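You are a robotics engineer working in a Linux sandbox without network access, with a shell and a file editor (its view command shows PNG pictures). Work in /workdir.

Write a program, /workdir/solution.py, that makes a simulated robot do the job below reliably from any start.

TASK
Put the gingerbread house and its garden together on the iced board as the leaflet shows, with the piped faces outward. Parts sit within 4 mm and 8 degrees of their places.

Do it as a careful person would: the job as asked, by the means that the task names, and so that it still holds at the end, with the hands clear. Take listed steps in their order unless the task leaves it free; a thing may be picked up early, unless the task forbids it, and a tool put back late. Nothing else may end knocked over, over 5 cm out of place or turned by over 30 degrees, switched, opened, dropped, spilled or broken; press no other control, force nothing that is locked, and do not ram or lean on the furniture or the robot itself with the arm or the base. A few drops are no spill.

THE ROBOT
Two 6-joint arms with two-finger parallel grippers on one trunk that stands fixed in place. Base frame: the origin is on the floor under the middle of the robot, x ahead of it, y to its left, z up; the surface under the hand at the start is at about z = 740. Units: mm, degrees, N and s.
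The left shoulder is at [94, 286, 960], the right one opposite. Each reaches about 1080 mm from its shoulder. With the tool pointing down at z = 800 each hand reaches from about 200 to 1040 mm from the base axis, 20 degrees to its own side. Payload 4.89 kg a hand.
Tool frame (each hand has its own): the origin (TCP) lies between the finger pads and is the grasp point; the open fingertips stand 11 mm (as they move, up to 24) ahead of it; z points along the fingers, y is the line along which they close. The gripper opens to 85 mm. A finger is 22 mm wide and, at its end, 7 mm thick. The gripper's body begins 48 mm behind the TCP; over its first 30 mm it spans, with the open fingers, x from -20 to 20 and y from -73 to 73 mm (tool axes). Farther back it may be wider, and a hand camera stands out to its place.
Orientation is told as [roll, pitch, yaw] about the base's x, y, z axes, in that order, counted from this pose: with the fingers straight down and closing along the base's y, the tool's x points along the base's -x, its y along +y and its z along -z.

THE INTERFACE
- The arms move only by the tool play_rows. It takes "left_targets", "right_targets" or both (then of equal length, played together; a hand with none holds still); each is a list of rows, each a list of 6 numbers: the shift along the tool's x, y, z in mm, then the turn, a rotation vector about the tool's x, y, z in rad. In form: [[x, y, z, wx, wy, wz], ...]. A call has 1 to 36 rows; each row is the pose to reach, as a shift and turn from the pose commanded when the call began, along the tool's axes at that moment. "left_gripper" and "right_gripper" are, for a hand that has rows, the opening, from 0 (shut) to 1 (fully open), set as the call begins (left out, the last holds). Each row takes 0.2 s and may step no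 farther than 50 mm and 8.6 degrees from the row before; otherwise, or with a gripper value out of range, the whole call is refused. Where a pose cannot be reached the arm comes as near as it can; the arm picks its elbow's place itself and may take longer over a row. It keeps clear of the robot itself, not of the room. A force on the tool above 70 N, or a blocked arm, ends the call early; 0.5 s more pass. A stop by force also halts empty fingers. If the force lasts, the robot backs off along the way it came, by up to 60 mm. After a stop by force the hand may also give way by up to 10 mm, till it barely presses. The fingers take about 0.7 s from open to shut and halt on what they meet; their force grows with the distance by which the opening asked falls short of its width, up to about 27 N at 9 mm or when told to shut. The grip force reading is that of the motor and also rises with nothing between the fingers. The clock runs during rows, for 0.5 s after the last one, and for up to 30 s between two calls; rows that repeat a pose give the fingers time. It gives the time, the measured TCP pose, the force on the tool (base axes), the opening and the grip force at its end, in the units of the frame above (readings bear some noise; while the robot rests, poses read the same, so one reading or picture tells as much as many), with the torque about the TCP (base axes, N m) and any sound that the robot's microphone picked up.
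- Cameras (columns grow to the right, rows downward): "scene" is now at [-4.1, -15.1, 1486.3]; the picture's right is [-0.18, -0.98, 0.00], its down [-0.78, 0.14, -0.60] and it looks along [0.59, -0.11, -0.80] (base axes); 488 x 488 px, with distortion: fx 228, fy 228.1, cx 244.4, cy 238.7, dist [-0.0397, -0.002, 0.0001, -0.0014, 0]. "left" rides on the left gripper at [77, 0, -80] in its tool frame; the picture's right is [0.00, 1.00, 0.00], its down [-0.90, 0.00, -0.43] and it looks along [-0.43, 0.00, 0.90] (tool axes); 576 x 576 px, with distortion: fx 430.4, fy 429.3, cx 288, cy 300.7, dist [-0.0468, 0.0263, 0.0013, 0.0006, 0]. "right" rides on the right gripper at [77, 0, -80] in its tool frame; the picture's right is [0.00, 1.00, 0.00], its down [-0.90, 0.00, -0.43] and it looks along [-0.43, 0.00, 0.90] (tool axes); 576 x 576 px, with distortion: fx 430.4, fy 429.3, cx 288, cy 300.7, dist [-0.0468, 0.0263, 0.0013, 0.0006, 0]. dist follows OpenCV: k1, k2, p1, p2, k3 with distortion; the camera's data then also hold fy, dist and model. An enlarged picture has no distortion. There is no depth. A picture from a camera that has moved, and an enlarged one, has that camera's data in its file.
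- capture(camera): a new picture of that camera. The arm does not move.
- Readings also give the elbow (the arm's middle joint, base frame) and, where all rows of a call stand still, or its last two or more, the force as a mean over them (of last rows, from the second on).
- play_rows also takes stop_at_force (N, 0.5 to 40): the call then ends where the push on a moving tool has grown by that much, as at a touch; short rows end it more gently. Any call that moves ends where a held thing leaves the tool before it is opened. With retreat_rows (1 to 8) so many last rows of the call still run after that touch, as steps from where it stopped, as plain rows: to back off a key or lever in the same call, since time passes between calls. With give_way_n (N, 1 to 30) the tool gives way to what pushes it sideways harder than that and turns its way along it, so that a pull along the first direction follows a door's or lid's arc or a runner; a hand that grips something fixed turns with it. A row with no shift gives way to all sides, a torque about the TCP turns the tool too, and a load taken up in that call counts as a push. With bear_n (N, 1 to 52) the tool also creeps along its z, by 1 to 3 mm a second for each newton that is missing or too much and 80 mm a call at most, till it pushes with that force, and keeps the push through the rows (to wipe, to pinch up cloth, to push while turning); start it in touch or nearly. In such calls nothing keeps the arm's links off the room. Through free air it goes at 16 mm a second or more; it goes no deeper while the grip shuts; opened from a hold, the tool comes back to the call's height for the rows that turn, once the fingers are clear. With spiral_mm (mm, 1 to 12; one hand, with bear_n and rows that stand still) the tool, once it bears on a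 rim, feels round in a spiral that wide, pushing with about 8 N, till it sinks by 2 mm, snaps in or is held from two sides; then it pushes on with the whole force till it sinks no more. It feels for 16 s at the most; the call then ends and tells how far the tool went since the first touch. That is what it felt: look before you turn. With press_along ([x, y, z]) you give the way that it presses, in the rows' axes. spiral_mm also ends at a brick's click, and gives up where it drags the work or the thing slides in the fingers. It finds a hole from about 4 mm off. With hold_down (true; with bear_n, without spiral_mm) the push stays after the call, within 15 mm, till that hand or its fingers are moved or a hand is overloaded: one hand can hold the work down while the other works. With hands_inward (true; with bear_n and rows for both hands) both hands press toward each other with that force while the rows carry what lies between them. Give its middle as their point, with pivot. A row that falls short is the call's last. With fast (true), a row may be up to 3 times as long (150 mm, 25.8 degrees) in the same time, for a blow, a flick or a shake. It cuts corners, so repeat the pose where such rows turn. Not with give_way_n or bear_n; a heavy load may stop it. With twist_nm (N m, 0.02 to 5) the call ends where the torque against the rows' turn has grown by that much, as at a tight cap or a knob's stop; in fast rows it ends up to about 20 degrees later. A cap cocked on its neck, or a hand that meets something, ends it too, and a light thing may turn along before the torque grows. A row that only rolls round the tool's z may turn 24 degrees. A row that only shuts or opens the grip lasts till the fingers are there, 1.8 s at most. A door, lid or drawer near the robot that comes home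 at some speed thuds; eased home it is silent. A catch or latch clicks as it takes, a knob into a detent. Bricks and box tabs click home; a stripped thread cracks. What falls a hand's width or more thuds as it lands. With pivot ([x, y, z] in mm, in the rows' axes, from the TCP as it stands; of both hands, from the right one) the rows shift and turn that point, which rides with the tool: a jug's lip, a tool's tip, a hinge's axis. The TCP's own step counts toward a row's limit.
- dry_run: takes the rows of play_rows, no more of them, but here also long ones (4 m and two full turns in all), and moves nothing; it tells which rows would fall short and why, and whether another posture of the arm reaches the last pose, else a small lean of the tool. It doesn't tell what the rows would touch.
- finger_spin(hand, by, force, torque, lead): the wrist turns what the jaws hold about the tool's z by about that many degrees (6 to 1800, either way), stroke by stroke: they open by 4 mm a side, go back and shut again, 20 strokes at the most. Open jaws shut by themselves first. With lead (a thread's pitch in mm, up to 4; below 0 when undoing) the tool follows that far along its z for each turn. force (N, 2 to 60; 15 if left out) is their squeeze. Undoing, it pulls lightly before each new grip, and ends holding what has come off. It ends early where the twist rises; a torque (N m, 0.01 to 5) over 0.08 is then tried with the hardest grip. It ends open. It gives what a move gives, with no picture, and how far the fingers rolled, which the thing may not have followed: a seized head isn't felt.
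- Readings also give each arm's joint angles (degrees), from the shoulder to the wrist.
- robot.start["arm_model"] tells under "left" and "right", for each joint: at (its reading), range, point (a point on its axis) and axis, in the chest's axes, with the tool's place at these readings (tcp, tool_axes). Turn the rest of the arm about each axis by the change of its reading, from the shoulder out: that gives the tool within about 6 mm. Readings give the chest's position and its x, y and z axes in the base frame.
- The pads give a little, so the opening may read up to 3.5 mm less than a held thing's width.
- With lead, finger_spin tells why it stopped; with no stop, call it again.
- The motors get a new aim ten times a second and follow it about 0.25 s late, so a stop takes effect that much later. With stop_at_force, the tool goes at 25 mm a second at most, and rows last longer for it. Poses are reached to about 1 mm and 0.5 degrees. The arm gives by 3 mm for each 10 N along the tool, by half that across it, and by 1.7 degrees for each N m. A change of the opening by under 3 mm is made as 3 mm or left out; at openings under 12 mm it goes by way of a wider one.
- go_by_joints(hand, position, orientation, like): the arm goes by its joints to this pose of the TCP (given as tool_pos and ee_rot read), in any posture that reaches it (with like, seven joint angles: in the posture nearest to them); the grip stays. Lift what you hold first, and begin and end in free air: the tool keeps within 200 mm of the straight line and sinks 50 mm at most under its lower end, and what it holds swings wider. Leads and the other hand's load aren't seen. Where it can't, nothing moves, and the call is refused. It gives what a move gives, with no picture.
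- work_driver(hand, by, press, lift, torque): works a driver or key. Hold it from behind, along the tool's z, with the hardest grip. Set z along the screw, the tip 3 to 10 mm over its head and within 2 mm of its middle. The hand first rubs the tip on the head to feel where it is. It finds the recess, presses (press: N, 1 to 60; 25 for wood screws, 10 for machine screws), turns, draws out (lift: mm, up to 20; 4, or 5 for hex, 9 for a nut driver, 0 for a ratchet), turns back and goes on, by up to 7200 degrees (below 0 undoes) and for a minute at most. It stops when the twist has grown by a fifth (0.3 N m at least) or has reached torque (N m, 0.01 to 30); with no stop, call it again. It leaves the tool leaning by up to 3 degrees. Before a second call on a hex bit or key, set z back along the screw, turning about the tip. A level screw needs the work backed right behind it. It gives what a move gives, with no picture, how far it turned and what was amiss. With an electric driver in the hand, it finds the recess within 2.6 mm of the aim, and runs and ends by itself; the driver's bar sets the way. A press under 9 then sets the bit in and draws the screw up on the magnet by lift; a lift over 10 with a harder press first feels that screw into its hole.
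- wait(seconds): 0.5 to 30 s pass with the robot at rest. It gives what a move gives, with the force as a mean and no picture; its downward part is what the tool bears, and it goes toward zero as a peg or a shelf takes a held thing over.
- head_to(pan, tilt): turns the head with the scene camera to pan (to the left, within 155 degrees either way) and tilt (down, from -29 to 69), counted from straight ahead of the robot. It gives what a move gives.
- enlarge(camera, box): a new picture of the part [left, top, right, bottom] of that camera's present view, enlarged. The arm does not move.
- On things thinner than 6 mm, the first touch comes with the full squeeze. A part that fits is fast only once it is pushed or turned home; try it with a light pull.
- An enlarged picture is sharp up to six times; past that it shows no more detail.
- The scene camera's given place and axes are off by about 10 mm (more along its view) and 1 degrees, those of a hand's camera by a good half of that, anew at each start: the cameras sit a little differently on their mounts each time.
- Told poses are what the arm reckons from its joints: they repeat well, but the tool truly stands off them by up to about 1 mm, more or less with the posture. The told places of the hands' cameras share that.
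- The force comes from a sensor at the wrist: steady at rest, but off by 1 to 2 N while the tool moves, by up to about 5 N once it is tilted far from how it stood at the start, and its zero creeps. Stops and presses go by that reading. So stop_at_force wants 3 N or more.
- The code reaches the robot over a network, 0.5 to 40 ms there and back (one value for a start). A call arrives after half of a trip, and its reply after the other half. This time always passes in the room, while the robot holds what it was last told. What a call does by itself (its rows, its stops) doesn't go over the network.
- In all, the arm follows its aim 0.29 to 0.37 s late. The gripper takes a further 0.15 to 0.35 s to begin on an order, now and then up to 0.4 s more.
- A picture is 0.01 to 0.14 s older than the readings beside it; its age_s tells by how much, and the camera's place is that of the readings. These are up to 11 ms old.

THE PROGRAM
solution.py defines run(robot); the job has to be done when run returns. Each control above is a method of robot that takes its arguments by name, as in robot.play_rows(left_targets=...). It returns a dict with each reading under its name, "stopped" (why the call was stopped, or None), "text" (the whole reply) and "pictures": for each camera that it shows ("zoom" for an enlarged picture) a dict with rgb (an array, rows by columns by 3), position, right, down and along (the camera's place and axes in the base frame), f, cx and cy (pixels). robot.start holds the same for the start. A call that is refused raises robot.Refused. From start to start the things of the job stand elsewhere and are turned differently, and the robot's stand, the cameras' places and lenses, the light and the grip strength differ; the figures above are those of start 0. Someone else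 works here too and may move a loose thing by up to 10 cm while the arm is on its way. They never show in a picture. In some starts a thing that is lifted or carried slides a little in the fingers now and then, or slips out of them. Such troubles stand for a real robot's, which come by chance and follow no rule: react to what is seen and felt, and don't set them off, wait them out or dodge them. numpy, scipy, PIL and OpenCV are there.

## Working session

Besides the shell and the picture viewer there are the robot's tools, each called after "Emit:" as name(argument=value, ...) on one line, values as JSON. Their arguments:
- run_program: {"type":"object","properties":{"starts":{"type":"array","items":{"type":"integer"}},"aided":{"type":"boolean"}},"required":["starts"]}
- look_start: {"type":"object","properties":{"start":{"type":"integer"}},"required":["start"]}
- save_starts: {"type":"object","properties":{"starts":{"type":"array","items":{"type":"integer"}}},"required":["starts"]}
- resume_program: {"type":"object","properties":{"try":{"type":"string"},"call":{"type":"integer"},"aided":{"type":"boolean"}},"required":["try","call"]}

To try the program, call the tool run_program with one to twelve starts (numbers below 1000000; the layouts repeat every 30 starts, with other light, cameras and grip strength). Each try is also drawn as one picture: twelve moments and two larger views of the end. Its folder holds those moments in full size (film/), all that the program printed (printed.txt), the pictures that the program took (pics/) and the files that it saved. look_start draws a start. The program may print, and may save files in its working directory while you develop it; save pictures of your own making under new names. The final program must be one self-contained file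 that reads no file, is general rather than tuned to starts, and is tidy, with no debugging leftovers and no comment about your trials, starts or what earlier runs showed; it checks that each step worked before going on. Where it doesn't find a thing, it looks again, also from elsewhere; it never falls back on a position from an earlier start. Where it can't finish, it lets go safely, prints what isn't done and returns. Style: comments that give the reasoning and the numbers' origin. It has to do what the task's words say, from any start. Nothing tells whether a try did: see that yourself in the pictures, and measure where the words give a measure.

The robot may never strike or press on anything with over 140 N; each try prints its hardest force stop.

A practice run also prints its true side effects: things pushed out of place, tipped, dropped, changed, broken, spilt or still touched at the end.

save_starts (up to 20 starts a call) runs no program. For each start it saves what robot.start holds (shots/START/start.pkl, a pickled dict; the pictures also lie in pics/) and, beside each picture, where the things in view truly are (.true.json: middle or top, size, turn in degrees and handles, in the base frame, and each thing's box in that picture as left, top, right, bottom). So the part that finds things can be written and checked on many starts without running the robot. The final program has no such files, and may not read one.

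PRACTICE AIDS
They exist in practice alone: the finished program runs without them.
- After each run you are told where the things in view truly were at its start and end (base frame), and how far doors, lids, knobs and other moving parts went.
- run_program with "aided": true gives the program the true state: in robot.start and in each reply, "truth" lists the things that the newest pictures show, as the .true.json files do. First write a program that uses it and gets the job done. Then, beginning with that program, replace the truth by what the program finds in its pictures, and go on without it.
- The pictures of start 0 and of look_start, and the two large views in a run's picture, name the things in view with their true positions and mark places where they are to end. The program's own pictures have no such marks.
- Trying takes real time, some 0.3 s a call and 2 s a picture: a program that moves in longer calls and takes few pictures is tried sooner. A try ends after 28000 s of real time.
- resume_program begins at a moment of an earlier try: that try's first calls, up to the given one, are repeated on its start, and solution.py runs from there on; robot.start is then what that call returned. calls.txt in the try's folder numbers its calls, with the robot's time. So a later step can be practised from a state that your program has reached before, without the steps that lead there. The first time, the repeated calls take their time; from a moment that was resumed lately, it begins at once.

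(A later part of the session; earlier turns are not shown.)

```bash
cd /workdir && cat src/e_plan.py src/g_robot.py
```

```text
# ------------------------------------------------------------------ planning
# A part goes from rest to rest in one hand. Where no single grasp suits both its rest and its place, it is
# set down on a rack in between and taken anew. Costs are plain scores: 1 is a slight drawback.

PLAY = 9      # the open jaws are this much wider than the part
BACK = 55.0   # the empty hand comes and goes this far along its fingers
REGRASP = 7.0

# The tool's pose in the part's frame, and the part's width between the pads.
Grasp = collections.namedtuple("Grasp", "tool width cost")
# A pose of the part at rest, and the shifts (base axes) by which it leaves that pose; the first just frees it.
Seat = collections.namedtuple("Seat", "pose way cost")
Move = collections.namedtuple("Move", "hand grasp take put last")


def grasps_at(tips, width, cost):
    """The two grasps, camera on either side, whose fingertips stand at a pose with z against the approach."""
    tool = tips @ frame(DOWN) @ shift(0, 0, -tip_reach(width))
    return [Grasp(tool, width, cost), Grasp(tool @ turn(Z, 180), width, cost)]


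def biscuit_grasps(part):
    """Grasps of the two faces, all round the upper outline; large pad contact near the middle is best."""
    grasps = []
    pad = np.array([(x, 0, z) for x in np.arange(-10, 11, 2) for z in np.arange(1, 37, 2)])  # 4 mm2 each
    fine = part.kind == "fence"  # it has the least room, so it gets the most choice
    for lean, aside in itertools.product(np.arange(-60, 61, 7.5 if fine else 15), range(-60, 61, 5 if fine else 10)):
        start = shift(part.middle) @ turn(Y, lean) @ shift(aside, 0, 200)
        entry = part.cast(start[:3, 3], -start[None, :3, 2])[0][0]
        for depth in (11, 15, 20, 26, 32) if np.isfinite(entry) else ():
            tips = start @ shift(0, 0, -entry - depth)
            touching = apply(tips, pad)[part.distance(apply(tips, pad)) < 0]
            if len(touching) >= 40 and touching[:, 2].min() > 16:
                cost = (lean / 40) ** 2 + (touching[:, 0].mean() / 30) ** 2 + 150 / len(touching)
                grasps += grasps_at(tips, 7, cost)
    return grasps


def candy_grasps():
    """The pads' lowest corner reaches only a little past the middle, as the roofs' edges stand there."""
    grasps = []
    for x, lean, roll in itertools.product((0, -20, 20, -45, 45), range(-45, 46, 15), range(-30, 31, 15)):
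        edge = -11 * np.sign(lean)
        tips = turn(X, roll) @ shift(x, 0, -4 - abs(lean) / 25) @ turn(Y, lean) @ shift(edge, 0, 0)
        grasps += grasps_at(tips, 10, (lean / 25) ** 2 + (roll / 20) ** 2 + (x / 40) ** 2)
    return grasps


def lollipop_grasps():
    """Grasps of the ball. To stand a lying lollipop up, the hand takes it at a slant, pointing along the stick."""
    grasps = []
    for lean in (0, 12, -12, 24, -24, 36, -36):
        grasps += grasps_at(turn(Y, lean) @ shift(0, 0, -14), 23, (lean / 25) ** 2)
    for swing, lean in itertools.product(range(0, 360, 15), (0, 12, 22, 30, 38, 46, 54)):
        if abs(np.sin(np.radians(swing))) < 0.9:  # else the stick would meet a pad
            # The pad's lower corner stays 2.3 mm above the ground. Shallow grasps, also with one finger
            # raised, are for a ball that lies against an edge.
            inset = (BALL - 2.3) / (np.cos(np.radians(lean)) + np.sin(np.radians(lean)))
            for roll, depth in ((0, inset), (0, 4.5), (16, 4), (-16, 4))[:4 if lean < 40 else 1]:
                tips = inv(LYING) @ turn(Z, swing) @ turn(Y, -lean) @ turn(X, roll)
                cost = 0.5 + (lean / 50) ** 2 + 4 * np.sin(np.radians(swing)) ** 2 + (3 if depth < 5 else 0)
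                grasps += grasps_at(tips @ shift(11 - inset, 0, -depth), 23, cost)
    # The nearer the stick comes to the line of sight, the more of it the ball hides from the hand's camera.
    angles = [np.degrees(np.arccos(unit(apply(grasp.tool, CAMERA[:3, 3]))[2])) for grasp in grasps]
    return [grasp._replace(cost=grasp.cost + max(55 - angle, 0) / 6) for grasp, angle in zip(grasps, angles)]


@functools.lru_cache(None)
def grasps_of(part):
    grasps = {"candy": candy_grasps, "lollipop": lollipop_grasps}.get(part.kind, lambda: biscuit_grasps(part))()
    return [g for g in grasps if gripper(g.width + PLAY).distance(apply(inv(g.tool), skin(part))).min() > 0.5]


def straight_up(pose, height, cost=0.0):
    return Seat(pose, np.array([Z * height, Z * (height + 18)]), cost)


def lolls(part, pose):
    """Whether this is a lollipop that lies on its side."""
    return part.kind == "lollipop" and pose[2, 2] < 0.9


def seats_at(part, pose, height=17):
    """The seats that are one and the same rest, as the part's shape doesn't tell them apart."""
    if lolls(part, pose):
        side = unit(np.cross(pose[:3, 2], Z))
        pose = frame(np.c_[np.cross(side, pose[:3, 2]), side, pose[:3, 2]], pose[:3, 3])
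    elif part.kind == "lollipop":
        return [straight_up(shift(pose[:3, 3]) @ turn(Z, angle), height) for angle in range(0, 360, 15)]
    if part.kind == "candy":
        side = unit(np.cross(Z, pose[:3, 0]))
        pose = frame(np.c_[pose[:3, 0], side, np.cross(pose[:3, 0], side)], pose[:3, 3])
        return [straight_up(pose @ turn(Z, end) @ turn(X, roll), height) for end in (0, 180) for roll in (0, -15, 15)]
    return [straight_up(pose, height)]


def final_seats(part, place):
    """How a part may be let go so that it ends at its place."""
    if part.kind == "gable":  # it comes down past the whole height of the walls
        return seats_at(part, place, 74)
    if part.kind == "candy":  # the fingers can't follow it all the way into the ridge
        return seats_at(part, shift(0, 0, 5) @ place)
    if part.kind == "roof":  # with its top raised, a finger under it clears the other roof
        return [straight_up(place @ turn(X, angle), 14, angle / 8) for angle in range(0, 25, 4)]
    if part.kind == "fence":
        # It may come in level under the roofs' overhang, lean away from them, and drop the last few mm.
        front = -place[:3, 1] * 35
        ways = ([Z * 17, Z * 35], [Z * 17, front + Z * 17, front + Z * 50])
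        return [Seat(shift(0, 0, short) @ place @ turn(X, lean), np.array(way) - Z * short,
                     (short + lean + len(way)) / 3) for short, lean, way in itertools.product((0, 4), (0, 4), ways)]
    return seats_at(part, place)


def spare_rests(part, racks, others, spots):
    """Free places where the part can wait for a new grasp: on the racks, or at bare `spots` of the table."""
    garden = racks[1].pose
    if part.kind == "lollipop":
        poses = [garden @ shift(x, -60, RACK_FLOOR + STICK) for x in (-40, 40)]
        poses += [shift(spot + Z * BALL) @ turn(Z, angle) @ LYING
                  for spot in (*apply(garden, [(0, -60, RACK_FLOOR)]), *spots) for angle in range(0, 360, 20)]
    elif part.kind == "candy":
        poses = [garden @ shift(x, y, 24) for x in (-40, 40) for y in (0, 60, 120)]
    else:
        slots = [rack.pose @ shift(x, y, RACK_FLOOR) for rack in racks for y in rack.slots
                 for x in ((0,) if part.half[0] > 30 else (-45, 0, 45))]
        poses = [slot @ turn(Z, angle) for slot in slots for angle in (0, 180)]
    loose = [body for body in others if body not in racks]
    return [seats_at(part, pose) for pose in poses
            if clearance(apply(shift(0, 0, 9) @ pose, skin(part)), 0, loose, 8) >= 8
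            and (pose[2, 2] > 0.9 or clearance(apply(shift(0, 0, 4) @ pose, skin(part)), 0, racks, 3) >= 3)]


def strain(hand, tools):
    """The cost of reaching tool poses: endless out of reach, and growing toward the joints' limits."""
    joints = joints_for(hand, tools)
    room = np.minimum(joints - JOINT_LOW, JOINT_HIGH - joints)
    return np.where(in_range(joints), np.sum((1 - room / (20, 20, 20, 20, 20, 4)).clip(0) ** 2, -1) * 2, np.inf)


def crowding(hand, grasp, seat, others):
    """The cost of how near arm and hand come to other things at a seat, empty and loaded; endless if too near."""
    tool = seat.pose @ grasp.tool
    empty = [tool @ shift(0, 0, -back) for back in (0, 12, 30, BACK)]
    corners = np.r_[[np.zeros(3)], seat.way]
    loaded = [shift(a + (b - a) * k) @ tool for a, b in zip(corners, corners[1:]) for k in (0.5, 1)]
    room = 8.0
    for poses, play, every in (([tool], PLAY, 5), ([tool], PLAY, 1), (empty[1:], PLAY, 1), (loaded, 0, 1)):
        points = skin(gripper(grasp.width + play))[::every]
        # The fingertips' places are known best; all behind them gets a margin.
        room = clearance(swept(points, poses), np.where(points[:, 2] > 16, 0, 1.0), others, room)
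        if room < 0.5:
            return np.inf
        if every > 1:
            arm = arm_clearance(hand, joints_for(hand, np.array([tool, empty[-1], loaded[-1]])), others, 35)
            if arm < 4:
                return np.inf
    return 10 / (room + 0.5) - 10 / 8.5 + 100 / arm - 100 / 35


def plan_moves(part, goal, spares, others, shunned=(), at_first=None):
    """The cheapest moves that bring a part, from its rest or from a hand, to a seat of the goal, and their cost.

    This is Dijkstra's search over rests and grasps. Crowding is slow to work out, so that is only done when a
    candidate comes to the front of the queue. `shunned` lists the hands and tool poses at which something has
    gone wrong. With `at_first`, the first move is made among these bodies instead, and only to a spare rest.
    """
    holds = [part.hold(), part.grasp] if part.hand else []
    grasps = holds + grasps_of(part)
    tools = np.array([grasp.tool for grasp in grasps])
    rests = [[] if part.hand else seats_at(part, part.pose), goal, *spares]
    seats = [seat for rest in rests for seat in rest]
    rest_of = np.repeat(np.arange(len(rests)), [len(rest) for rest in rests])
    cost = np.zeros((2, len(grasps), len(seats)))
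    for (h, hand), (s, seat) in itertools.product(enumerate(HANDS), enumerate(seats)):
        at = seat.pose @ tools
        ends = np.array([at, at @ shift(0, 0, -BACK), *(shift(v) @ at for v in seat.way)])
        # With the fingers nearer to level than 25 degrees, the wrist would come too close to the table.
        cost[h, :, s] = np.where(at[:, 2, 2] < -0.42, strain(hand, ends).max(0) + seat.cost, np.inf)
        for tool in (tool for other, tool in shunned if other == hand):
            cost[h, :, s] += 6 * (np.sum(((at - tool) / (0.4, 0.4, 0.4, 15)) ** 2, (1, 2)) < 1)
        if holds:  # a lollipop can be laid down as it was taken, however it has turned in the fingers since
            cost[h, 0 if lolls(part, seat.pose) else 1, s] = np.inf
    put_cost = np.where(rest_of == 0, np.inf, cost + np.where(rest_of == 1, 0, REGRASP))
    ahead = put_cost.min(2)
    queue, order, done = [], itertools.count(), set()

    def push(total, guess, *entry):
        if np.isfinite(total + guess):
            heapq.heappush(queue, (total + guess, next(order), total, guess, *entry))

    def take_from(rest, total, path):
        for h, g, s in np.argwhere(np.isfinite(cost + ahead[..., None]) & (rest_of == rest)):
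            if g >= len(holds):
                push(total + grasps[g].cost + cost[h, g, s], ahead[h, g], False, (*path, (h, g, s)))

    @functools.lru_cache(None)
    def crowded(h, g, s, early):
        return np.inf if early and rest_of[s] == 1 else crowding(HANDS[h], grasps[g], seats[s], early or others)

    for g in range(len(holds)):
        push(0.0, 0.0, True, ((HANDS.index(part.hand), g, 0),))
    take_from(0, 0.0, ())
    while queue:
        _, _, total, guess, checked, path = heapq.heappop(queue)
        h, g, s = path[-1]
        holding = len(path) % 2
        early = tuple(at_first) if at_first and len(path) <= 2 else None
        state = (h, g, bool(early)) if holding else rest_of[s]
        if state in done:
            continue
        if not checked:
            push(total + crowded(h, g, s, early), guess, True, path)
            continue
        done.add(state)
        if holding:
            for s in np.flatnonzero(np.isfinite(put_cost[h, g])):
                push(total + put_cost[h, g, s], 0.0, False, (*path, (h, g, s)))
        elif state == 1:
            return total, [Move(HANDS[h], grasps[g], seats[s], seats[to], rest_of[to] == 1)
                           for (h, g, s), (_, _, to) in zip(path[::2], path[1::2])]
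        else:
            take_from(state, total, path)
    return np.inf, []


def open_spots(kit, count=5):
    """Places on the table amid the kit, well apart, with room for a lollipop and the fingers round it."""
    hull = ConvexHull(np.concatenate([apply(body.pose, body.corners)[:, :2] for body in kit])).equations
    grid = np.array([(x, y, TABLE) for x in range(300, 1000, 15) for y in range(-700, 700, 15)])
    grid = grid[(grid[:, :2] @ hull[:, :2].T + hull[:, 2]).max(1) < -30]
    room = np.min([body.distance(apply(inv(body.pose), grid + Z * 5)) - 25 * (body.name == "leaflet") for body in kit], 0)
    spots = []
    while len(spots) < count and room.max() > 32:
        spots.append(grid[room.argmax()])
        room[np.linalg.norm(grid - spots[-1], axis=1) < 110] = 0
    return spots


def raised(hand, joints, level):
    """The arm swung up about its shoulder, keeping the tool's attitude, until the TCP is at a level."""
    steps = joints - np.outer(np.arange(0, 60, 0.5), (0, 1, 0, 1, 0, 0))
    steps = steps[:max(1, np.argmin(np.r_[np.all((steps > JOINT_LOW - 1)[:, [1, 3]], 1), False]))]
    return steps[np.argmax(np.r_[skeleton(hand, steps[:-1])[0][:, 2, 3] >= level, True])]


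def between(hand, start, end):
    """Joint angles from one posture to another, so close that the tool steps 35 mm or 7 degrees at most."""
    tools = skeleton(hand, np.linspace(start, end, 21))[0]
    most = max(max(distance / 35, angle / 7) for distance, angle in map(gap, tools, tools[1:]))
    return np.linspace(start, end, int(20 * most) + 2)[1:]


def plan_route(hand, start, goal, points, bodies):
    """The tool poses of the lowest clear way up, across and down; None if there is none.

    `points` are those of the gripper and its load, in the tool frame.
    """
    def room(joints):
        finer = np.r_[joints, (joints[1:] + joints[:-1]) / 2]
        hand_room = min(clearance(apply(tool, points), 0, bodies, 30) for tool in skeleton(hand, finer)[0])
        return np.array([hand_room, arm_clearance(hand, finer, bodies, 30)])

    ends = joints_for(hand, np.array([start, goal]))
    if not np.isfinite(ends).all():
        return None
    # Going up and down may be as tight as the ends themselves are; going across wants 25 mm.
    wanted = [np.minimum(room(ends[:1]) - 2, 6), 25, np.minimum(room(ends[1:]) - 2, 6)]
    for level in range(int(TABLE) + 200, int(TABLE) + 600, 40):
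        first, second = (raised(hand, end, level) for end in ends)
        legs = [between(hand, ends[0], first), between(hand, first, second), between(hand, second, ends[1])]
        if all(np.all(room(legs[i]) >= wanted[i]) for i in (1, 0, 2)):
            return skeleton(hand, np.concatenate(legs))[0]
    return None


# ------------------------------------------------------------------ controls


class Mishap(Exception):
    """A step didn't go as planned."""


class Lost(Mishap):
    """A thing isn't where it was thought to be."""


def polyline(corners, step):
    """Poses from the first corner through the others, at most `step` mm and 4 degrees apart."""
    poses = []
    for start, end in zip(corners, corners[1:]):
        distance, angle = gap(start, end)
        count, whole = int(max(distance / step, angle / 4)) + 1, to_step(inv(start) @ end)
        poses += [start @ from_step(whole * (i + 1) / count) for i in range(count)]
    return poses


class Arms:
    """The robot's controls, in poses of the base frame."""

    def __init__(self, robot):
        self.robot = robot
        self.read(robot.start)
        self.lenses = {camera: Shot(camera, picture) for camera, picture in robot.start["pictures"].items()}
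        self.cameras = {hand: inv(self.tools[hand]) @ self.lenses[hand].told for hand in HANDS}

    def read(self, reply):
        self.reading = reply
        self.tools = {hand: frame(Rotation.from_euler("xyz", reply[hand + "_ee_rot"], degrees=True).as_matrix() @ DOWN,
                                  reply[hand + "_tool_pos"]) for hand in HANDS}
        return reply["stopped"]

    def width(self, hand):
        return self.reading[hand + "_gripper_width"]

    def squeeze(self, hand):
        return self.reading[hand + "_grip_force"]

    def play(self, hand, poses, **options):
        """Pass through poses and rest at the last. Returns why the robot stopped short, if it did."""
        poses = [*poses, poses[-1]]
        for first in range(0, len(poses), 24):  # 24 rows of 7 degrees stay under half a turn
            rows = [to_step(inv(self.tools[hand]) @ pose).tolist() for pose in poses[first:first + 24]]
            if self.read(self.robot.play_rows(**{hand + "_targets": rows}, **options)):
                return self.reading["stopped"]
        return None

    def line(self, hand, goal, step=12.0, **options):
        return self.play(hand, polyline([self.tools[hand], goal], step), **options)

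    @staticmethod
    def must(stopped):
        if stopped:
            raise Mishap(f"the arm stopped: {stopped}")

    def settle(self, hand, goal):
        """Go to a pose and take out what the joints' play leaves over."""
        for _ in range(3):
            stopped = self.line(hand, goal)
            distance, angle = gap(self.tools[hand], goal)
            if stopped or distance + 1.5 * angle < 0.55:  # a degree counts as it does 85 mm from the TCP
                return stopped
        return None

    def feel_in(self, hand):
        """Bear down lightly and feel round for the slot."""
        self.read(self.robot.play_rows(**{hand + "_targets": [[0.0] * 6] * 5}, bear_n=5, spiral_mm=3,
                                       press_along=(-self.tools[hand][2, :3]).tolist()))

    def jaws(self, hand, opening):
        """Move the jaws. They may start late, so wait until they are there or stand still."""
        self.read(self.robot.play_rows(**{hand + "_targets": [[0.0] * 6] * 3, hand + "_gripper": opening / 85}))
        before = np.inf
        while abs(self.width(hand) - opening) > 1.2 and abs(self.width(hand) - before) > 0.5:
            before = self.width(hand)
            self.wait(0.5)

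    def wait(self, seconds):
        self.read(self.robot.wait(seconds=seconds))

    def shoot(self, camera, box=None):
        reply = self.robot.enlarge(camera=camera, box=box) if box else self.robot.capture(camera=camera)
        shot = Shot(camera, reply["pictures"]["zoom" if box else camera])
        if camera in HANDS:  # the camera's place is told more finely than the tool's
            self.tools[camera] = shot.told @ inv(self.cameras[camera])
        shot.tools = dict(self.tools)
        shot.limbs = [body for hand in HANDS
                      for body in (gripper(min(round(self.width(hand)), 85), hand), arm_at(hand, self.tools[hand]))]
        return shot
```

```bash
cd /workdir && cat src/f_find.py src/h_cell.py
```

```text
# ------------------------------------------------------------------- searching
# To find a thing anywhere, the pictures are mapped onto level planes over all that the arms can reach.

CELL = 4.0
PLANE = np.stack(np.meshgrid(np.arange(150, 1250, CELL), np.arange(-850, 850, CELL), 0, indexing="ij"), -1)[:, :, 0]


def plan_view(sight, shot, height):
    """The colours of a shot on the level plane at a height over the table, and where they are valid."""
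    pixels = shot.pixels(apply(inv(sight.eye(shot)), PLANE + Z * (TABLE + height))).clip(-9, 9999).astype(np.float32)
    valid = np.ones(shot.size[::-1], np.uint8)
    for body in shot.limbs:
        for corners in (apply(sight.seen_from(shot, body), solid.corners) for solid in body.solids):
            if corners[:, 2].min() > 5:
                cv2.fillConvexPoly(valid, cv2.convexHull(shot.pixels(corners).astype(np.int32)), 0)
    valid = cv2.erode(valid, np.ones((21, 21), np.uint8), borderValue=0)
    return shot.colours(pixels), cv2.remap(valid, pixels[..., 0], pixels[..., 1], cv2.INTER_NEAREST)


def slopes(sight, shots, material, height):
    """Per cell of a plane, the direction in which a material's cue rises, as a vector up to 1 long."""
    # From afar, wood must be told from biscuit as well as from the table: it is the yellower of the two.
    feature, least = (lambda c: c[..., 1] - c[..., 2], 14) if material == "wood" else CUES[material]
    total, count = np.zeros((*PLANE.shape[:2], 2), np.float32), 0.3
    for shot in shots:
        colours, valid = plan_view(sight, shot, height)
        slope = np.stack(np.gradient(cv2.GaussianBlur(feature(colours), (0, 0), 1.2)), -1) * valid[..., None]
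        total += slope / np.sqrt(np.sum(slope ** 2, -1, keepdims=True) + (least / 3) ** 2)
        count = count + valid[..., None]
    return cv2.GaussianBlur((total / count).astype(np.float32), (0, 0), 0.8).transpose(2, 0, 1)


def peaks(scores, count, apart):
    """The indices of the highest points of a map that lie some cells apart."""
    scores = scores.copy()
    for _ in range(count):
        i, j = np.unravel_index(scores.argmax(), scores.shape)
        yield i, j
        scores[max(i - apart, 0):i + apart + 1, max(j - apart, 0):j + apart + 1] = -np.inf


def likely_poses(sight, shots, body, count=3):
    """Poses on the table at which the edges of a body's plainest material lie on steps of that material's cue."""
    material = {"board": "sheet", "leaflet": "ink"}.get(body.name, "wood")
    probes = []
    for solid in (*body.solids, *body.marks):
        for point, along in solid.edges[:, :2] if solid.material == material else ():
            across = unit(np.cross(along, Z))
            probes.append((point, across * np.sign(across @ (point - solid.corners.mean(0)))))
    points, outward = np.moveaxis(np.random.default_rng(0).permutation(probes)[:90], 1, 0)
    heights = (points[:, 2] / 16).round() * 16
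    rim = int(np.linalg.norm(points[:, :2], axis=1).max() / CELL) + 2
    maps = {h: np.pad(slopes(sight, shots, material, h), ((0, 0), (rim, rim), (rim, rim))) for h in set(heights)}
    rows, columns = PLANE.shape[:2]
    angles = np.arange(0, 360, 4)
    scores = np.zeros((len(angles), *PLANE[::2, ::2].shape[:2]), np.float32)
    for score, angle in zip(scores, angles):
        cells = (apply(turn(Z, angle), points) / CELL).round().astype(int) + rim
        for (i, j, _), (x, y, _), h in zip(cells, apply(turn(Z, angle), outward).tolist(), heights):
            slope = maps[h][:, i:i + rows:2, j:j + columns:2]
            score -= x * slope[0] + y * slope[1]
    return [shift(PLANE[2 * i, 2 * j] + Z * TABLE) @ turn(Z, angles[scores[:, i, j].argmax()])
            for i, j in peaks(scores.max(0), count, 2)]


def likely_balls(sight, shots, colour, count=4):
    """Places of round spots that have more of a colour than nearly all around them."""
    weights = np.float32((1, -2, 1) if colour == "red" else (-0.2, 1.2, -1))
    heights = BALL + np.array([0, RACK_FLOOR, 20])  # on the table, on a rack, on its rails or the board
    scores = []
    for height in heights:
        total, seen = 0, 1
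        for shot in shots:
            colours, valid = plan_view(sight, shot, height)
            tint = cv2.GaussianBlur(colours @ weights, (0, 0), 0.9)
            ring = [np.roll(tint, (4.4 * heading(a)[:2]).round().astype(int), (0, 1)) for a in range(0, 360, 45)]
            total, seen = total + (tint - np.sort(ring, 0)[-2]).clip(0) * valid, seen + valid
        scores.append(total / seen)
    scores = np.array(scores)
    return [PLANE[i, j] + Z * (TABLE + heights[scores[:, i, j].argmax()]) for i, j in peaks(scores.max(0), count, 5)]


def streaks(sight, shot, ball, ways):
    """For directions from a lollipop's ball, how much like its stick the picture looks there.

    The stick is a pale bar that ends at the right length. It may be lighter or darker than what lies behind it,
    but unlike a shadow it has sharp edges. Where it would be in view and isn't, that counts against the direction.
    """
    def colours(points):
        return np.log(shot.colours(shot.pixels(points).clip(-9, 9999)) + 12)

    def edge(points, outward):
        """From 0 to 1, how plainly the colour changes within 1 mm of some points, more than it does on either side."""
        profile = np.array([colours(points + outward * mm) for mm in np.arange(-3, 4) * 0.7])
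        steps = np.linalg.norm(profile[2:] - profile[:-2], axis=-1)
        excess = (steps[1:-1].max(0) - 0.5 * (steps[0] + steps[-1]) - 0.015).clip(0)
        return excess / (excess + 0.05)

    pose = sight.seen_from(shot, ball)
    along = ways[:, None] @ pose[:3, :3].T
    ray = unit(pose[:3, 3] + along * STICK)
    aside = unit(cross(ray, along))
    onward = cross(aside, ray)
    # The tip's outline lies a little beyond its middle when it is seen at a slant.
    stick = pose[:3, 3] + (along * STICK + onward * 2.5 * np.abs(dot(along, ray))[..., None]) * np.linspace(0.3, 1, 12)[:, None]
    inner = colours(stick - onward * 1.5)
    # Warm light tints the stick, but then wood, whose rails are as wide as it is, shows still stronger colour.
    behind = np.minimum(*(np.ptp(colours(stick + side * aside * 5), axis=-1) for side in (-1, 1)))
    pale = ((np.maximum(behind, 0.75) - np.ptp(inner, axis=-1)) / 0.15).clip(0, 1)
    left, right = (edge(stick[:, :-1] + side * aside * 3, side * aside) for side in (-1, 1))
    score = np.c_[(left + right + np.minimum(left, right)) / 3, 2 * edge(stick[:, -1:], onward)] * pale - 0.25
    # A coarse depth map round the ball tells which places are hidden.
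    size = 1.5 * shot.f / pose[2, 3]
    cells, which = np.unique((shot.pixels(stick) / size).round() @ (1, 1j), return_inverse=True)
    pixels = np.c_[cells.real, cells.imag] * size
    depth = np.where(shot.shows(pixels, 6), sight.cast(shot, shot.rays(pixels))[0], 0)[which.reshape(score.shape)]
    seen = depth > np.linalg.norm(stick, axis=-1) - 1.5
    score[:, 2:] -= 3 * (np.linalg.norm(inner[:, 2:] - inner[:, 1:-1], axis=-1) - 0.2).clip(0, 0.3) * seen[:, 1:-1] * seen[:, :-2]
    return np.sum(score * seen, 1) * np.sqrt(1 - dot(along, ray)[:, 0] ** 2)  # a foreshortened bar proves less


def fit_lollipop(sight, shots, part, cameras, trust):
    """Fit the ball, turn the stick to the streak that runs from it, and fit the whole.

    The `cameras` are trued on the ball, so that each of them sees the stick start at the right place. To leave
    the old place of its tip, the stick needs a streak that is better by `trust`. Returns the share of the outline
    that matches.
    """
    ball = Body("ball", part.solids[:1], pose=shift(part.pose[:3, 3]), hand=part.hand)
    others = Sight([ball if body is part else body for body in sight.bodies])
    others.mounts = sight.mounts
    pixels = int(max(6 * shot.f / np.linalg.norm(sight.seen_from(shot, ball)[:3, 3]) for shot in shots))
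    others.fit(shots, [ball], {ball: (5, 1 if part.hand else 5, 5, 0, 0, 0), **cameras}, (pixels + 4, pixels // 2 + 3, 4, 2))
    old = unit(apply(part.pose, -Z * STICK) - ball.pose[:3, 3])
    k = np.arange(8000) + 0.5  # directions about 2.3 degrees apart
    ways = np.sqrt(1 - (1 - k / 4000) ** 2)[:, None] * heading(137.508 * k) + (k / 4000 - 1)[:, None] * Z
    ways = ways[ways @ old > (0.3 if trust else -1)]
    # The stick can't run into anything, but for a hole that it is in already.
    ends = apply(shots[0].tools[part.hand] @ ball.pose if part.hand else ball.pose, ways * (STICK - 4))
    room = [body.distance(apply(inv(body.pose), ends)) for body in sight.bodies
            if body.pose is not None and not body.hand and body is not part]
    ways = np.r_[[old], ways[np.min([ends[:, 2] - TABLE, *room], 0) > -1]]
    off = np.degrees(np.arccos((ways @ old).clip(-1, 1)))
    scores = sum(streaks(others, shot, ball, ways) for shot in shots)
    DEBUG[:] = ways, off, scores
    axis = -ways[np.argmax(scores - trust * np.minimum(off / 15, 1) ** 2)] @ part.pose[:3, :3]
    part.set(ball.pose @ frame(part.pose[:3, :3]) @ turn(unit(np.cross(Z, axis)), np.degrees(np.arccos(min(axis[2], 1)))),
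             part.carrier, part.hand)
    return sight.fit(shots, [part], {part: (0.5, 0.5, 0.5, 3, 3, 0)}, (5, 3, 2))[part]


DEBUG = []
def find_lollipop(sight, shots, part, others):
    """Find a lollipop anywhere among the other bodies; tells whether that worked."""
    for place in likely_balls(sight, shots, part.materials[0]):
        part.set(shift(place))
        if fit_lollipop(sight, shots, part, {}, 0) > 0.7 and clearance(part.pose[None, :3, 3], 6, others, 1) > 0:
            return True
    part.set(None)
    return False


def find_among(sight, shots, part, poses):
    """Find a part at or near one of some poses; tells whether that worked."""
    tried = [(0.62, part.pose)]  # the least share of the outline that has to match
    for pose in poses:
        part.set(pose)
        tried.append((sight.fit(shots, [part], {part: (12, 2, 2, 6, 3, 3)}, (12, 7, 4, 2))[part], part.pose))
    best = max(tried, key=lambda entry: entry[0])
    part.set(best[1])
    return best is not tried[0]


def find_stand(sight, shots, body):
    """Find the board, a rack or the leaflet anywhere, with what it carries; tells whether that worked."""
    seen = [body] + [other for other in sight.bodies if other.carrier is body]
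    angles = (0,) if body.name == "leaflet" else (0, 180)  # a half turn doesn't change the others' outlines
    mounts = sight.mounts
    tried = [(0.62, None, mounts)]  # the least share of the outlines that has to match
    for pose in likely_poses(sight, shots, body):
        for angle in angles:
            body.set(pose @ turn(Z, angle))
            sight.mounts = dict(mounts)
            shares = sight.fit(shots, seen, {body: (15, 15, 0, 0, 0, 5), **sight.doubts}, (12, 7, 4, 2))
            tried.append((np.mean(list(shares.values())), body.pose, sight.mounts))
        if max(entry[0] for entry in tried) > 0.75:
            break
    _, body.local, sight.mounts = max(tried, key=lambda entry: entry[0])
    return body.pose is not None


# ----------------------------------------------------------- moving and looking
# One hand works while the other waits high at its own side and lends its camera. That second view matters:
# a hand's own camera sees the biscuit that it holds edge-on.

SIDE = {"left": 1, "right": -1}
OTHER = {"left": "right", "right": "left"}
AHEAD = 25.6  # a hand's camera looks this much farther ahead than its fingers point
# Spreads for Sight.fit.
STANDING = (3, 3, 0.5, 0, 0, 1)         # a rack or the board, near where it was last seen
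SLOTTED = (2.5, 1, 0.4, 3, 0.4, 1)      # a biscuit, in the play of its slot
RESTING = {"candy": (3, 2, 2, 0, 2, 2), "roof": (2, 1, 1, 2, 1, 1)}
ASKANCE = (0.7, 0.7, 0.7, 0.12, 0.12, 0.12)  # a far camera, whose arm's errors show at that distance


def camera_at(place, azimuth, tilt):
    """The tool pose that puts its camera at a place, looking some degrees off straight down toward an azimuth."""
    return shift(place) @ turn(Z, azimuth) @ turn(Y, AHEAD - tilt) @ frame(DOWN) @ shift(-CAMERA[:3, 3])


class Cell:
    """The robot and the kit as far as it is known, with the ways of moving among it and of seeing it."""

    def __init__(self, robot):
        self.arms = Arms(robot)
        self.board, self.racks = make_board(), [make_house_rack(), make_garden_rack()]
        self.kit = [self.board, *self.racks, make_leaflet()]
        self.parts = make_parts(*self.racks)
        self.sight = Sight(self.kit + self.parts)
        self.level = TABLE

    def obstacles(self, without=None):
        return [body for body in self.sight.bodies if body.pose is not None and not body.hand and body is not without]

    def load(self, hand):
        return next((part for part in self.parts if part.hand == hand), None)

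    def limbs(self, hand, tool):
        """A gripper and its arm at a pose, as obstacles."""
        return [Body("gripper", gripper(round(self.arms.width(hand))).solids, pose=tool), arm_at(hand, tool)]

    def route(self, hand, goal):
        points, load = skin(gripper(round(self.arms.width(hand))))[::2], self.load(hand)
        if load:
            points = np.r_[points, apply(load.pose, skin(load))]
        bodies = self.obstacles() + self.limbs(OTHER[hand], self.arms.tools[OTHER[hand]])
        return plan_route(hand, self.arms.tools[hand], goal, points, bodies)

    def travel(self, hand, goal):
        """Take a hand, with what it holds, up, across and down to a pose."""
        poses = self.route(hand, goal)
        if poses is None:
            raise Mishap(f"the {hand} hand has no clear way")
        self.arms.must(self.arms.play(hand, poses))

    def watch(self, hand, point):
        """Take a hand to its lookout, out of the other's way, with a point well within its picture."""
        place = np.array([450, 500 * SIDE[hand], 1330])
        ray = point - place
        now = self.arms.tools[hand] @ CAMERA
        if np.linalg.norm(now[:3, 3] - place) > 20 or unit(ray) @ now[:3, 2] < np.cos(np.radians(13)):
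            tilt = np.degrees(np.arccos(-unit(ray)[2]))
            self.travel(hand, camera_at(place, np.clip(bearing(ray), -110, 110), min(tilt + 5, 60)))
        if self.arms.width(hand) < 80 and not self.load(hand):  # shut fingers would stand in the picture's middle
            self.arms.jaws(hand, 85)

    def close_up(self, camera, point, radius):
        """An enlarged picture of what lies within a radius of a point; six times is the most that is sharp."""
        lens = self.arms.lenses[camera]
        told = self.arms.tools[camera] @ self.arms.cameras[camera] if camera in HANDS else lens.told
        seen = apply(inv(told @ self.sight.mounts[camera]), point)
        half = np.clip(radius * lens.f / seen[2], lens.size[0] / 12, lens.size[0] / 2 - 1)
        middle = lens.pixels(seen).clip(half, lens.size - half)
        return self.arms.shoot(camera, np.r_[middle - half, middle + half].round().tolist())

    def look(self, hand, point, radius=110):
        """Pictures of a place from the working hand, from the other hand and from the head."""
        return [self.arms.shoot(hand), self.close_up(OTHER[hand], point, radius), self.close_up("scene", point, radius)]

    def stand_under(self, pose):
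        """The board or the rack that lies under a pose, if any."""
        return next((body for body in self.kit[:3]
                     if np.all(np.abs(apply(inv(body.pose), pose[:3, 3])[:2]) < body.half[:2])), None)

    def fit(self, shots, part, stands, spread, reaches=(16, 9, 4, 2)):
        """Fit a part and some stands, with what they carry; all but the first picture may be slightly askance.

        Returns the shares of the outlines that match.
        """
        cameras = {shot.camera: ASKANCE for shot in shots[1:]}
        free = {**{stand: STANDING for stand in stands}, **cameras}
        bodies = [body for body in self.sight.bodies if body is not part and (body in free or body.carrier in free)]
        for stand in stands:  # each posture's own error in height mustn't add up
            stand.local[2, 3] = self.level
        mounts = dict(self.sight.mounts)
        if part.kind == "lollipop":
            shares = self.sight.fit(shots, bodies, free, reaches)
            # A ball that stands free can only have its stick in the hole beneath it.
            shares[part] = fit_lollipop(self.sight, shots, part, cameras, 5 if part.hand or lolls(part, part.pose) else 30)
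        else:
            shares = self.sight.fit(shots, [part, *bodies], {part: spread, **free}, reaches)
        self.sight.mounts = mounts
        return shares

    def overviews(self):
        """Batches of pictures of the table from high above; each batch is from other places than the last."""
        batches = [[(560, 90, 0, 22), (600, 330, 0, 32), (450, 500, -50, 42)],
                   [(520, 450, 40, 32), (600, 200, -35, 10), (450, 500, -75, 25)],
                   [(640, 0, 20, 25), (500, 300, 90, 15), (450, 500, -20, 30)]]
        for batch in batches:
            shots = []
            for hand in HANDS:
                self.watch(OTHER[hand], np.array([750, 0, TABLE]))
                for x, y, azimuth, tilt in batch:
                    self.travel(hand, camera_at((x, y * SIDE[hand], 1340), azimuth * SIDE[hand], tilt))
                    shots.append(self.arms.shoot(hand))
            yield shots

    def outlooks(self, hand, point, distance, bodies, room):
        """Poses with room round hand and arm, from which the hand's camera shows a point at a distance."""
        poses = [camera_at((0, 0, 0), azimuth, tilt)
                 for azimuth in range(-150, 151, 25) for tilt in (-10, 5, 20, 35, 50, 62)]
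        poses = np.array([shift(point - apply(pose @ CAMERA, (0, -0.1 * distance, distance))) @ pose for pose in poses])
        return [pose for pose in poses[strain(hand, poses) < 1]
                if clearance(apply(pose, skin(gripper(85))), 0, bodies, room) >= room
                and arm_clearance(hand, joints_for(hand, pose[None]), bodies, room) >= room]

    def views(self, hand, point, distance, count):
        """Some outlooks on a point, with the wrist turned as differently as can be."""
        poses, chosen = self.outlooks(hand, point, distance, self.obstacles(), 40), [frame(DOWN)]
        while poses and len(chosen) <= count:
            chosen.append(max(poses, key=lambda pose: min(gap(pose, other)[1] for other in chosen)))
        return sorted(chosen[1:], key=lambda pose: joints_for(hand, pose)[5])

    def peer(self, part, tool):
        """Bring the idle hand round from its lookout, if it can then see a part that is held at a pose much better."""
        idle, pose = OTHER[part.hand], tool @ part.pose
        bodies = self.obstacles() + self.limbs(part.hand, tool)
        points, middle = apply(pose, part.edges[::7, 0]), apply(pose, part.middle)
        own = unit(apply(tool, CAMERA[:3, 3]) - middle)

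        def worth(outlook):
            """The share of the part in view, less where the view repeats the hand's own or takes a biscuit edge-on."""
            eye = apply(outlook, CAMERA[:3, 3])
            view, rays = unit(eye - middle), unit(points - eye)
            hit = np.min([body.cast(apply(inv(body.pose), eye), rays @ body.pose[:3, :3])[0] for body in bodies], 0)
            facing = 1 if part.kind in ("lollipop", "candy") else 0.3 + abs(view @ pose[:3, 1])
            return np.mean(hit > np.linalg.norm(points - eye, axis=1) - 1) * np.linalg.norm(cross(view, own)) * facing

        least = 2 * worth(self.arms.tools[idle])
        for outlook in sorted(self.outlooks(idle, middle, 400, bodies, 70), key=worth, reverse=True) if least < 0.8 else ():
            poses = self.route(idle, outlook) if worth(outlook) > least else None
            if poses is not None:
                self.arms.must(self.arms.play(idle, poses))
                return

    def survey(self):
        """Find the kit, and measure the hand cameras' mounts on it."""
        for hand in HANDS:  # nothing is known yet, so the hands first rise clear of the table
            self.arms.must(self.arms.line(hand, shift(0, 0, max(1200 - self.arms.tools[hand][2, 3], 0))
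                                          @ self.arms.tools[hand], 35))
        far = []
        for batch in self.overviews():
            far += batch
            if all([body.pose is not None or find_stand(self.sight, far, body) for body in self.kit]):
                break
        else:
            raise Mishap("the board, a rack or the leaflet is nowhere to be seen")
        near = []
        for hand in HANDS[::-1]:
            rack = min(self.racks, key=lambda body: np.linalg.norm(body.pose[:3, 3] - shoulder_of(hand)))
            self.watch(OTHER[hand], self.board.pose[:3, 3])
            for body, count in ((rack, 3), (self.board, 2)):
                for pose in self.views(hand, body.pose[:3, 3] + Z * 30, 330, count):
                    self.travel(hand, pose)
                    near.append(self.arms.shoot(hand))
        free = {**{body: (5, 5, 0.3, 0, 0, 1) for body in self.kit}, **{hand: self.sight.doubts[hand] for hand in HANDS}}
        self.watch(HANDS[0], self.board.pose[:3, 3])
        self.sight.fit(far + near, self.obstacles(), free, (14, 8, 4, 2))
        for radius in (900, 400):  # the head's camera is first aimed roughly, on a wide picture
            head = [self.close_up("scene", self.board.pose[:3, 3], radius)]
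            self.sight.fit(head, self.obstacles(), {"scene": self.sight.doubts["scene"]}, (14, 9, 6, 4, 2))
        self.sight.doubts = {}
        self.level = np.mean([body.pose[2, 3] for body in self.kit[:3]])
        for part in self.parts:
            if part.pose is None and not find_lollipop(self.sight, far + near, part, self.obstacles(part)):
                self.search(part)

    def search(self, part):
        """Look the whole table over again, for stands that have been moved and for a part, unless it is held."""
        shots = []
        for batch in self.overviews():
            shots += batch
            for body in self.kit:
                pose, seen = body.pose, [other for other in self.obstacles(part) if body in (other, other.carrier)]
                shares = self.sight.fit(shots, seen, {body: (3, 3, 0, 0, 0, 1)})
                if np.mean(list(shares.values())) < 0.55 and not find_stand(self.sight, shots, body):
                    body.set(pose)
            if part.hand or self.find(part, shots):
                return
        raise Lost(f"the {part.name} is nowhere to be seen")

    def find(self, part, shots):
        if part.kind == "lollipop":
            return find_lollipop(self.sight, shots, part, self.obstacles(part))
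        # The outline doesn't tell which way the piped face looks, but a part that fell back can't have turned round.
        rests = [rest[0].pose for rest in spare_rests(part, self.racks, self.obstacles(part), [])]
        poses = [pose for pose in (*rests, self.board.pose @ part.place) if pose[:, 1] @ part.pose[:, 1] > 0]
        poses.sort(key=lambda pose: gap(pose, part.pose)[0])
        found = find_among(self.sight, shots, part, [part.pose, *poses[:3]])
        part.set(part.pose, self.stand_under(part.pose))
        return found
```

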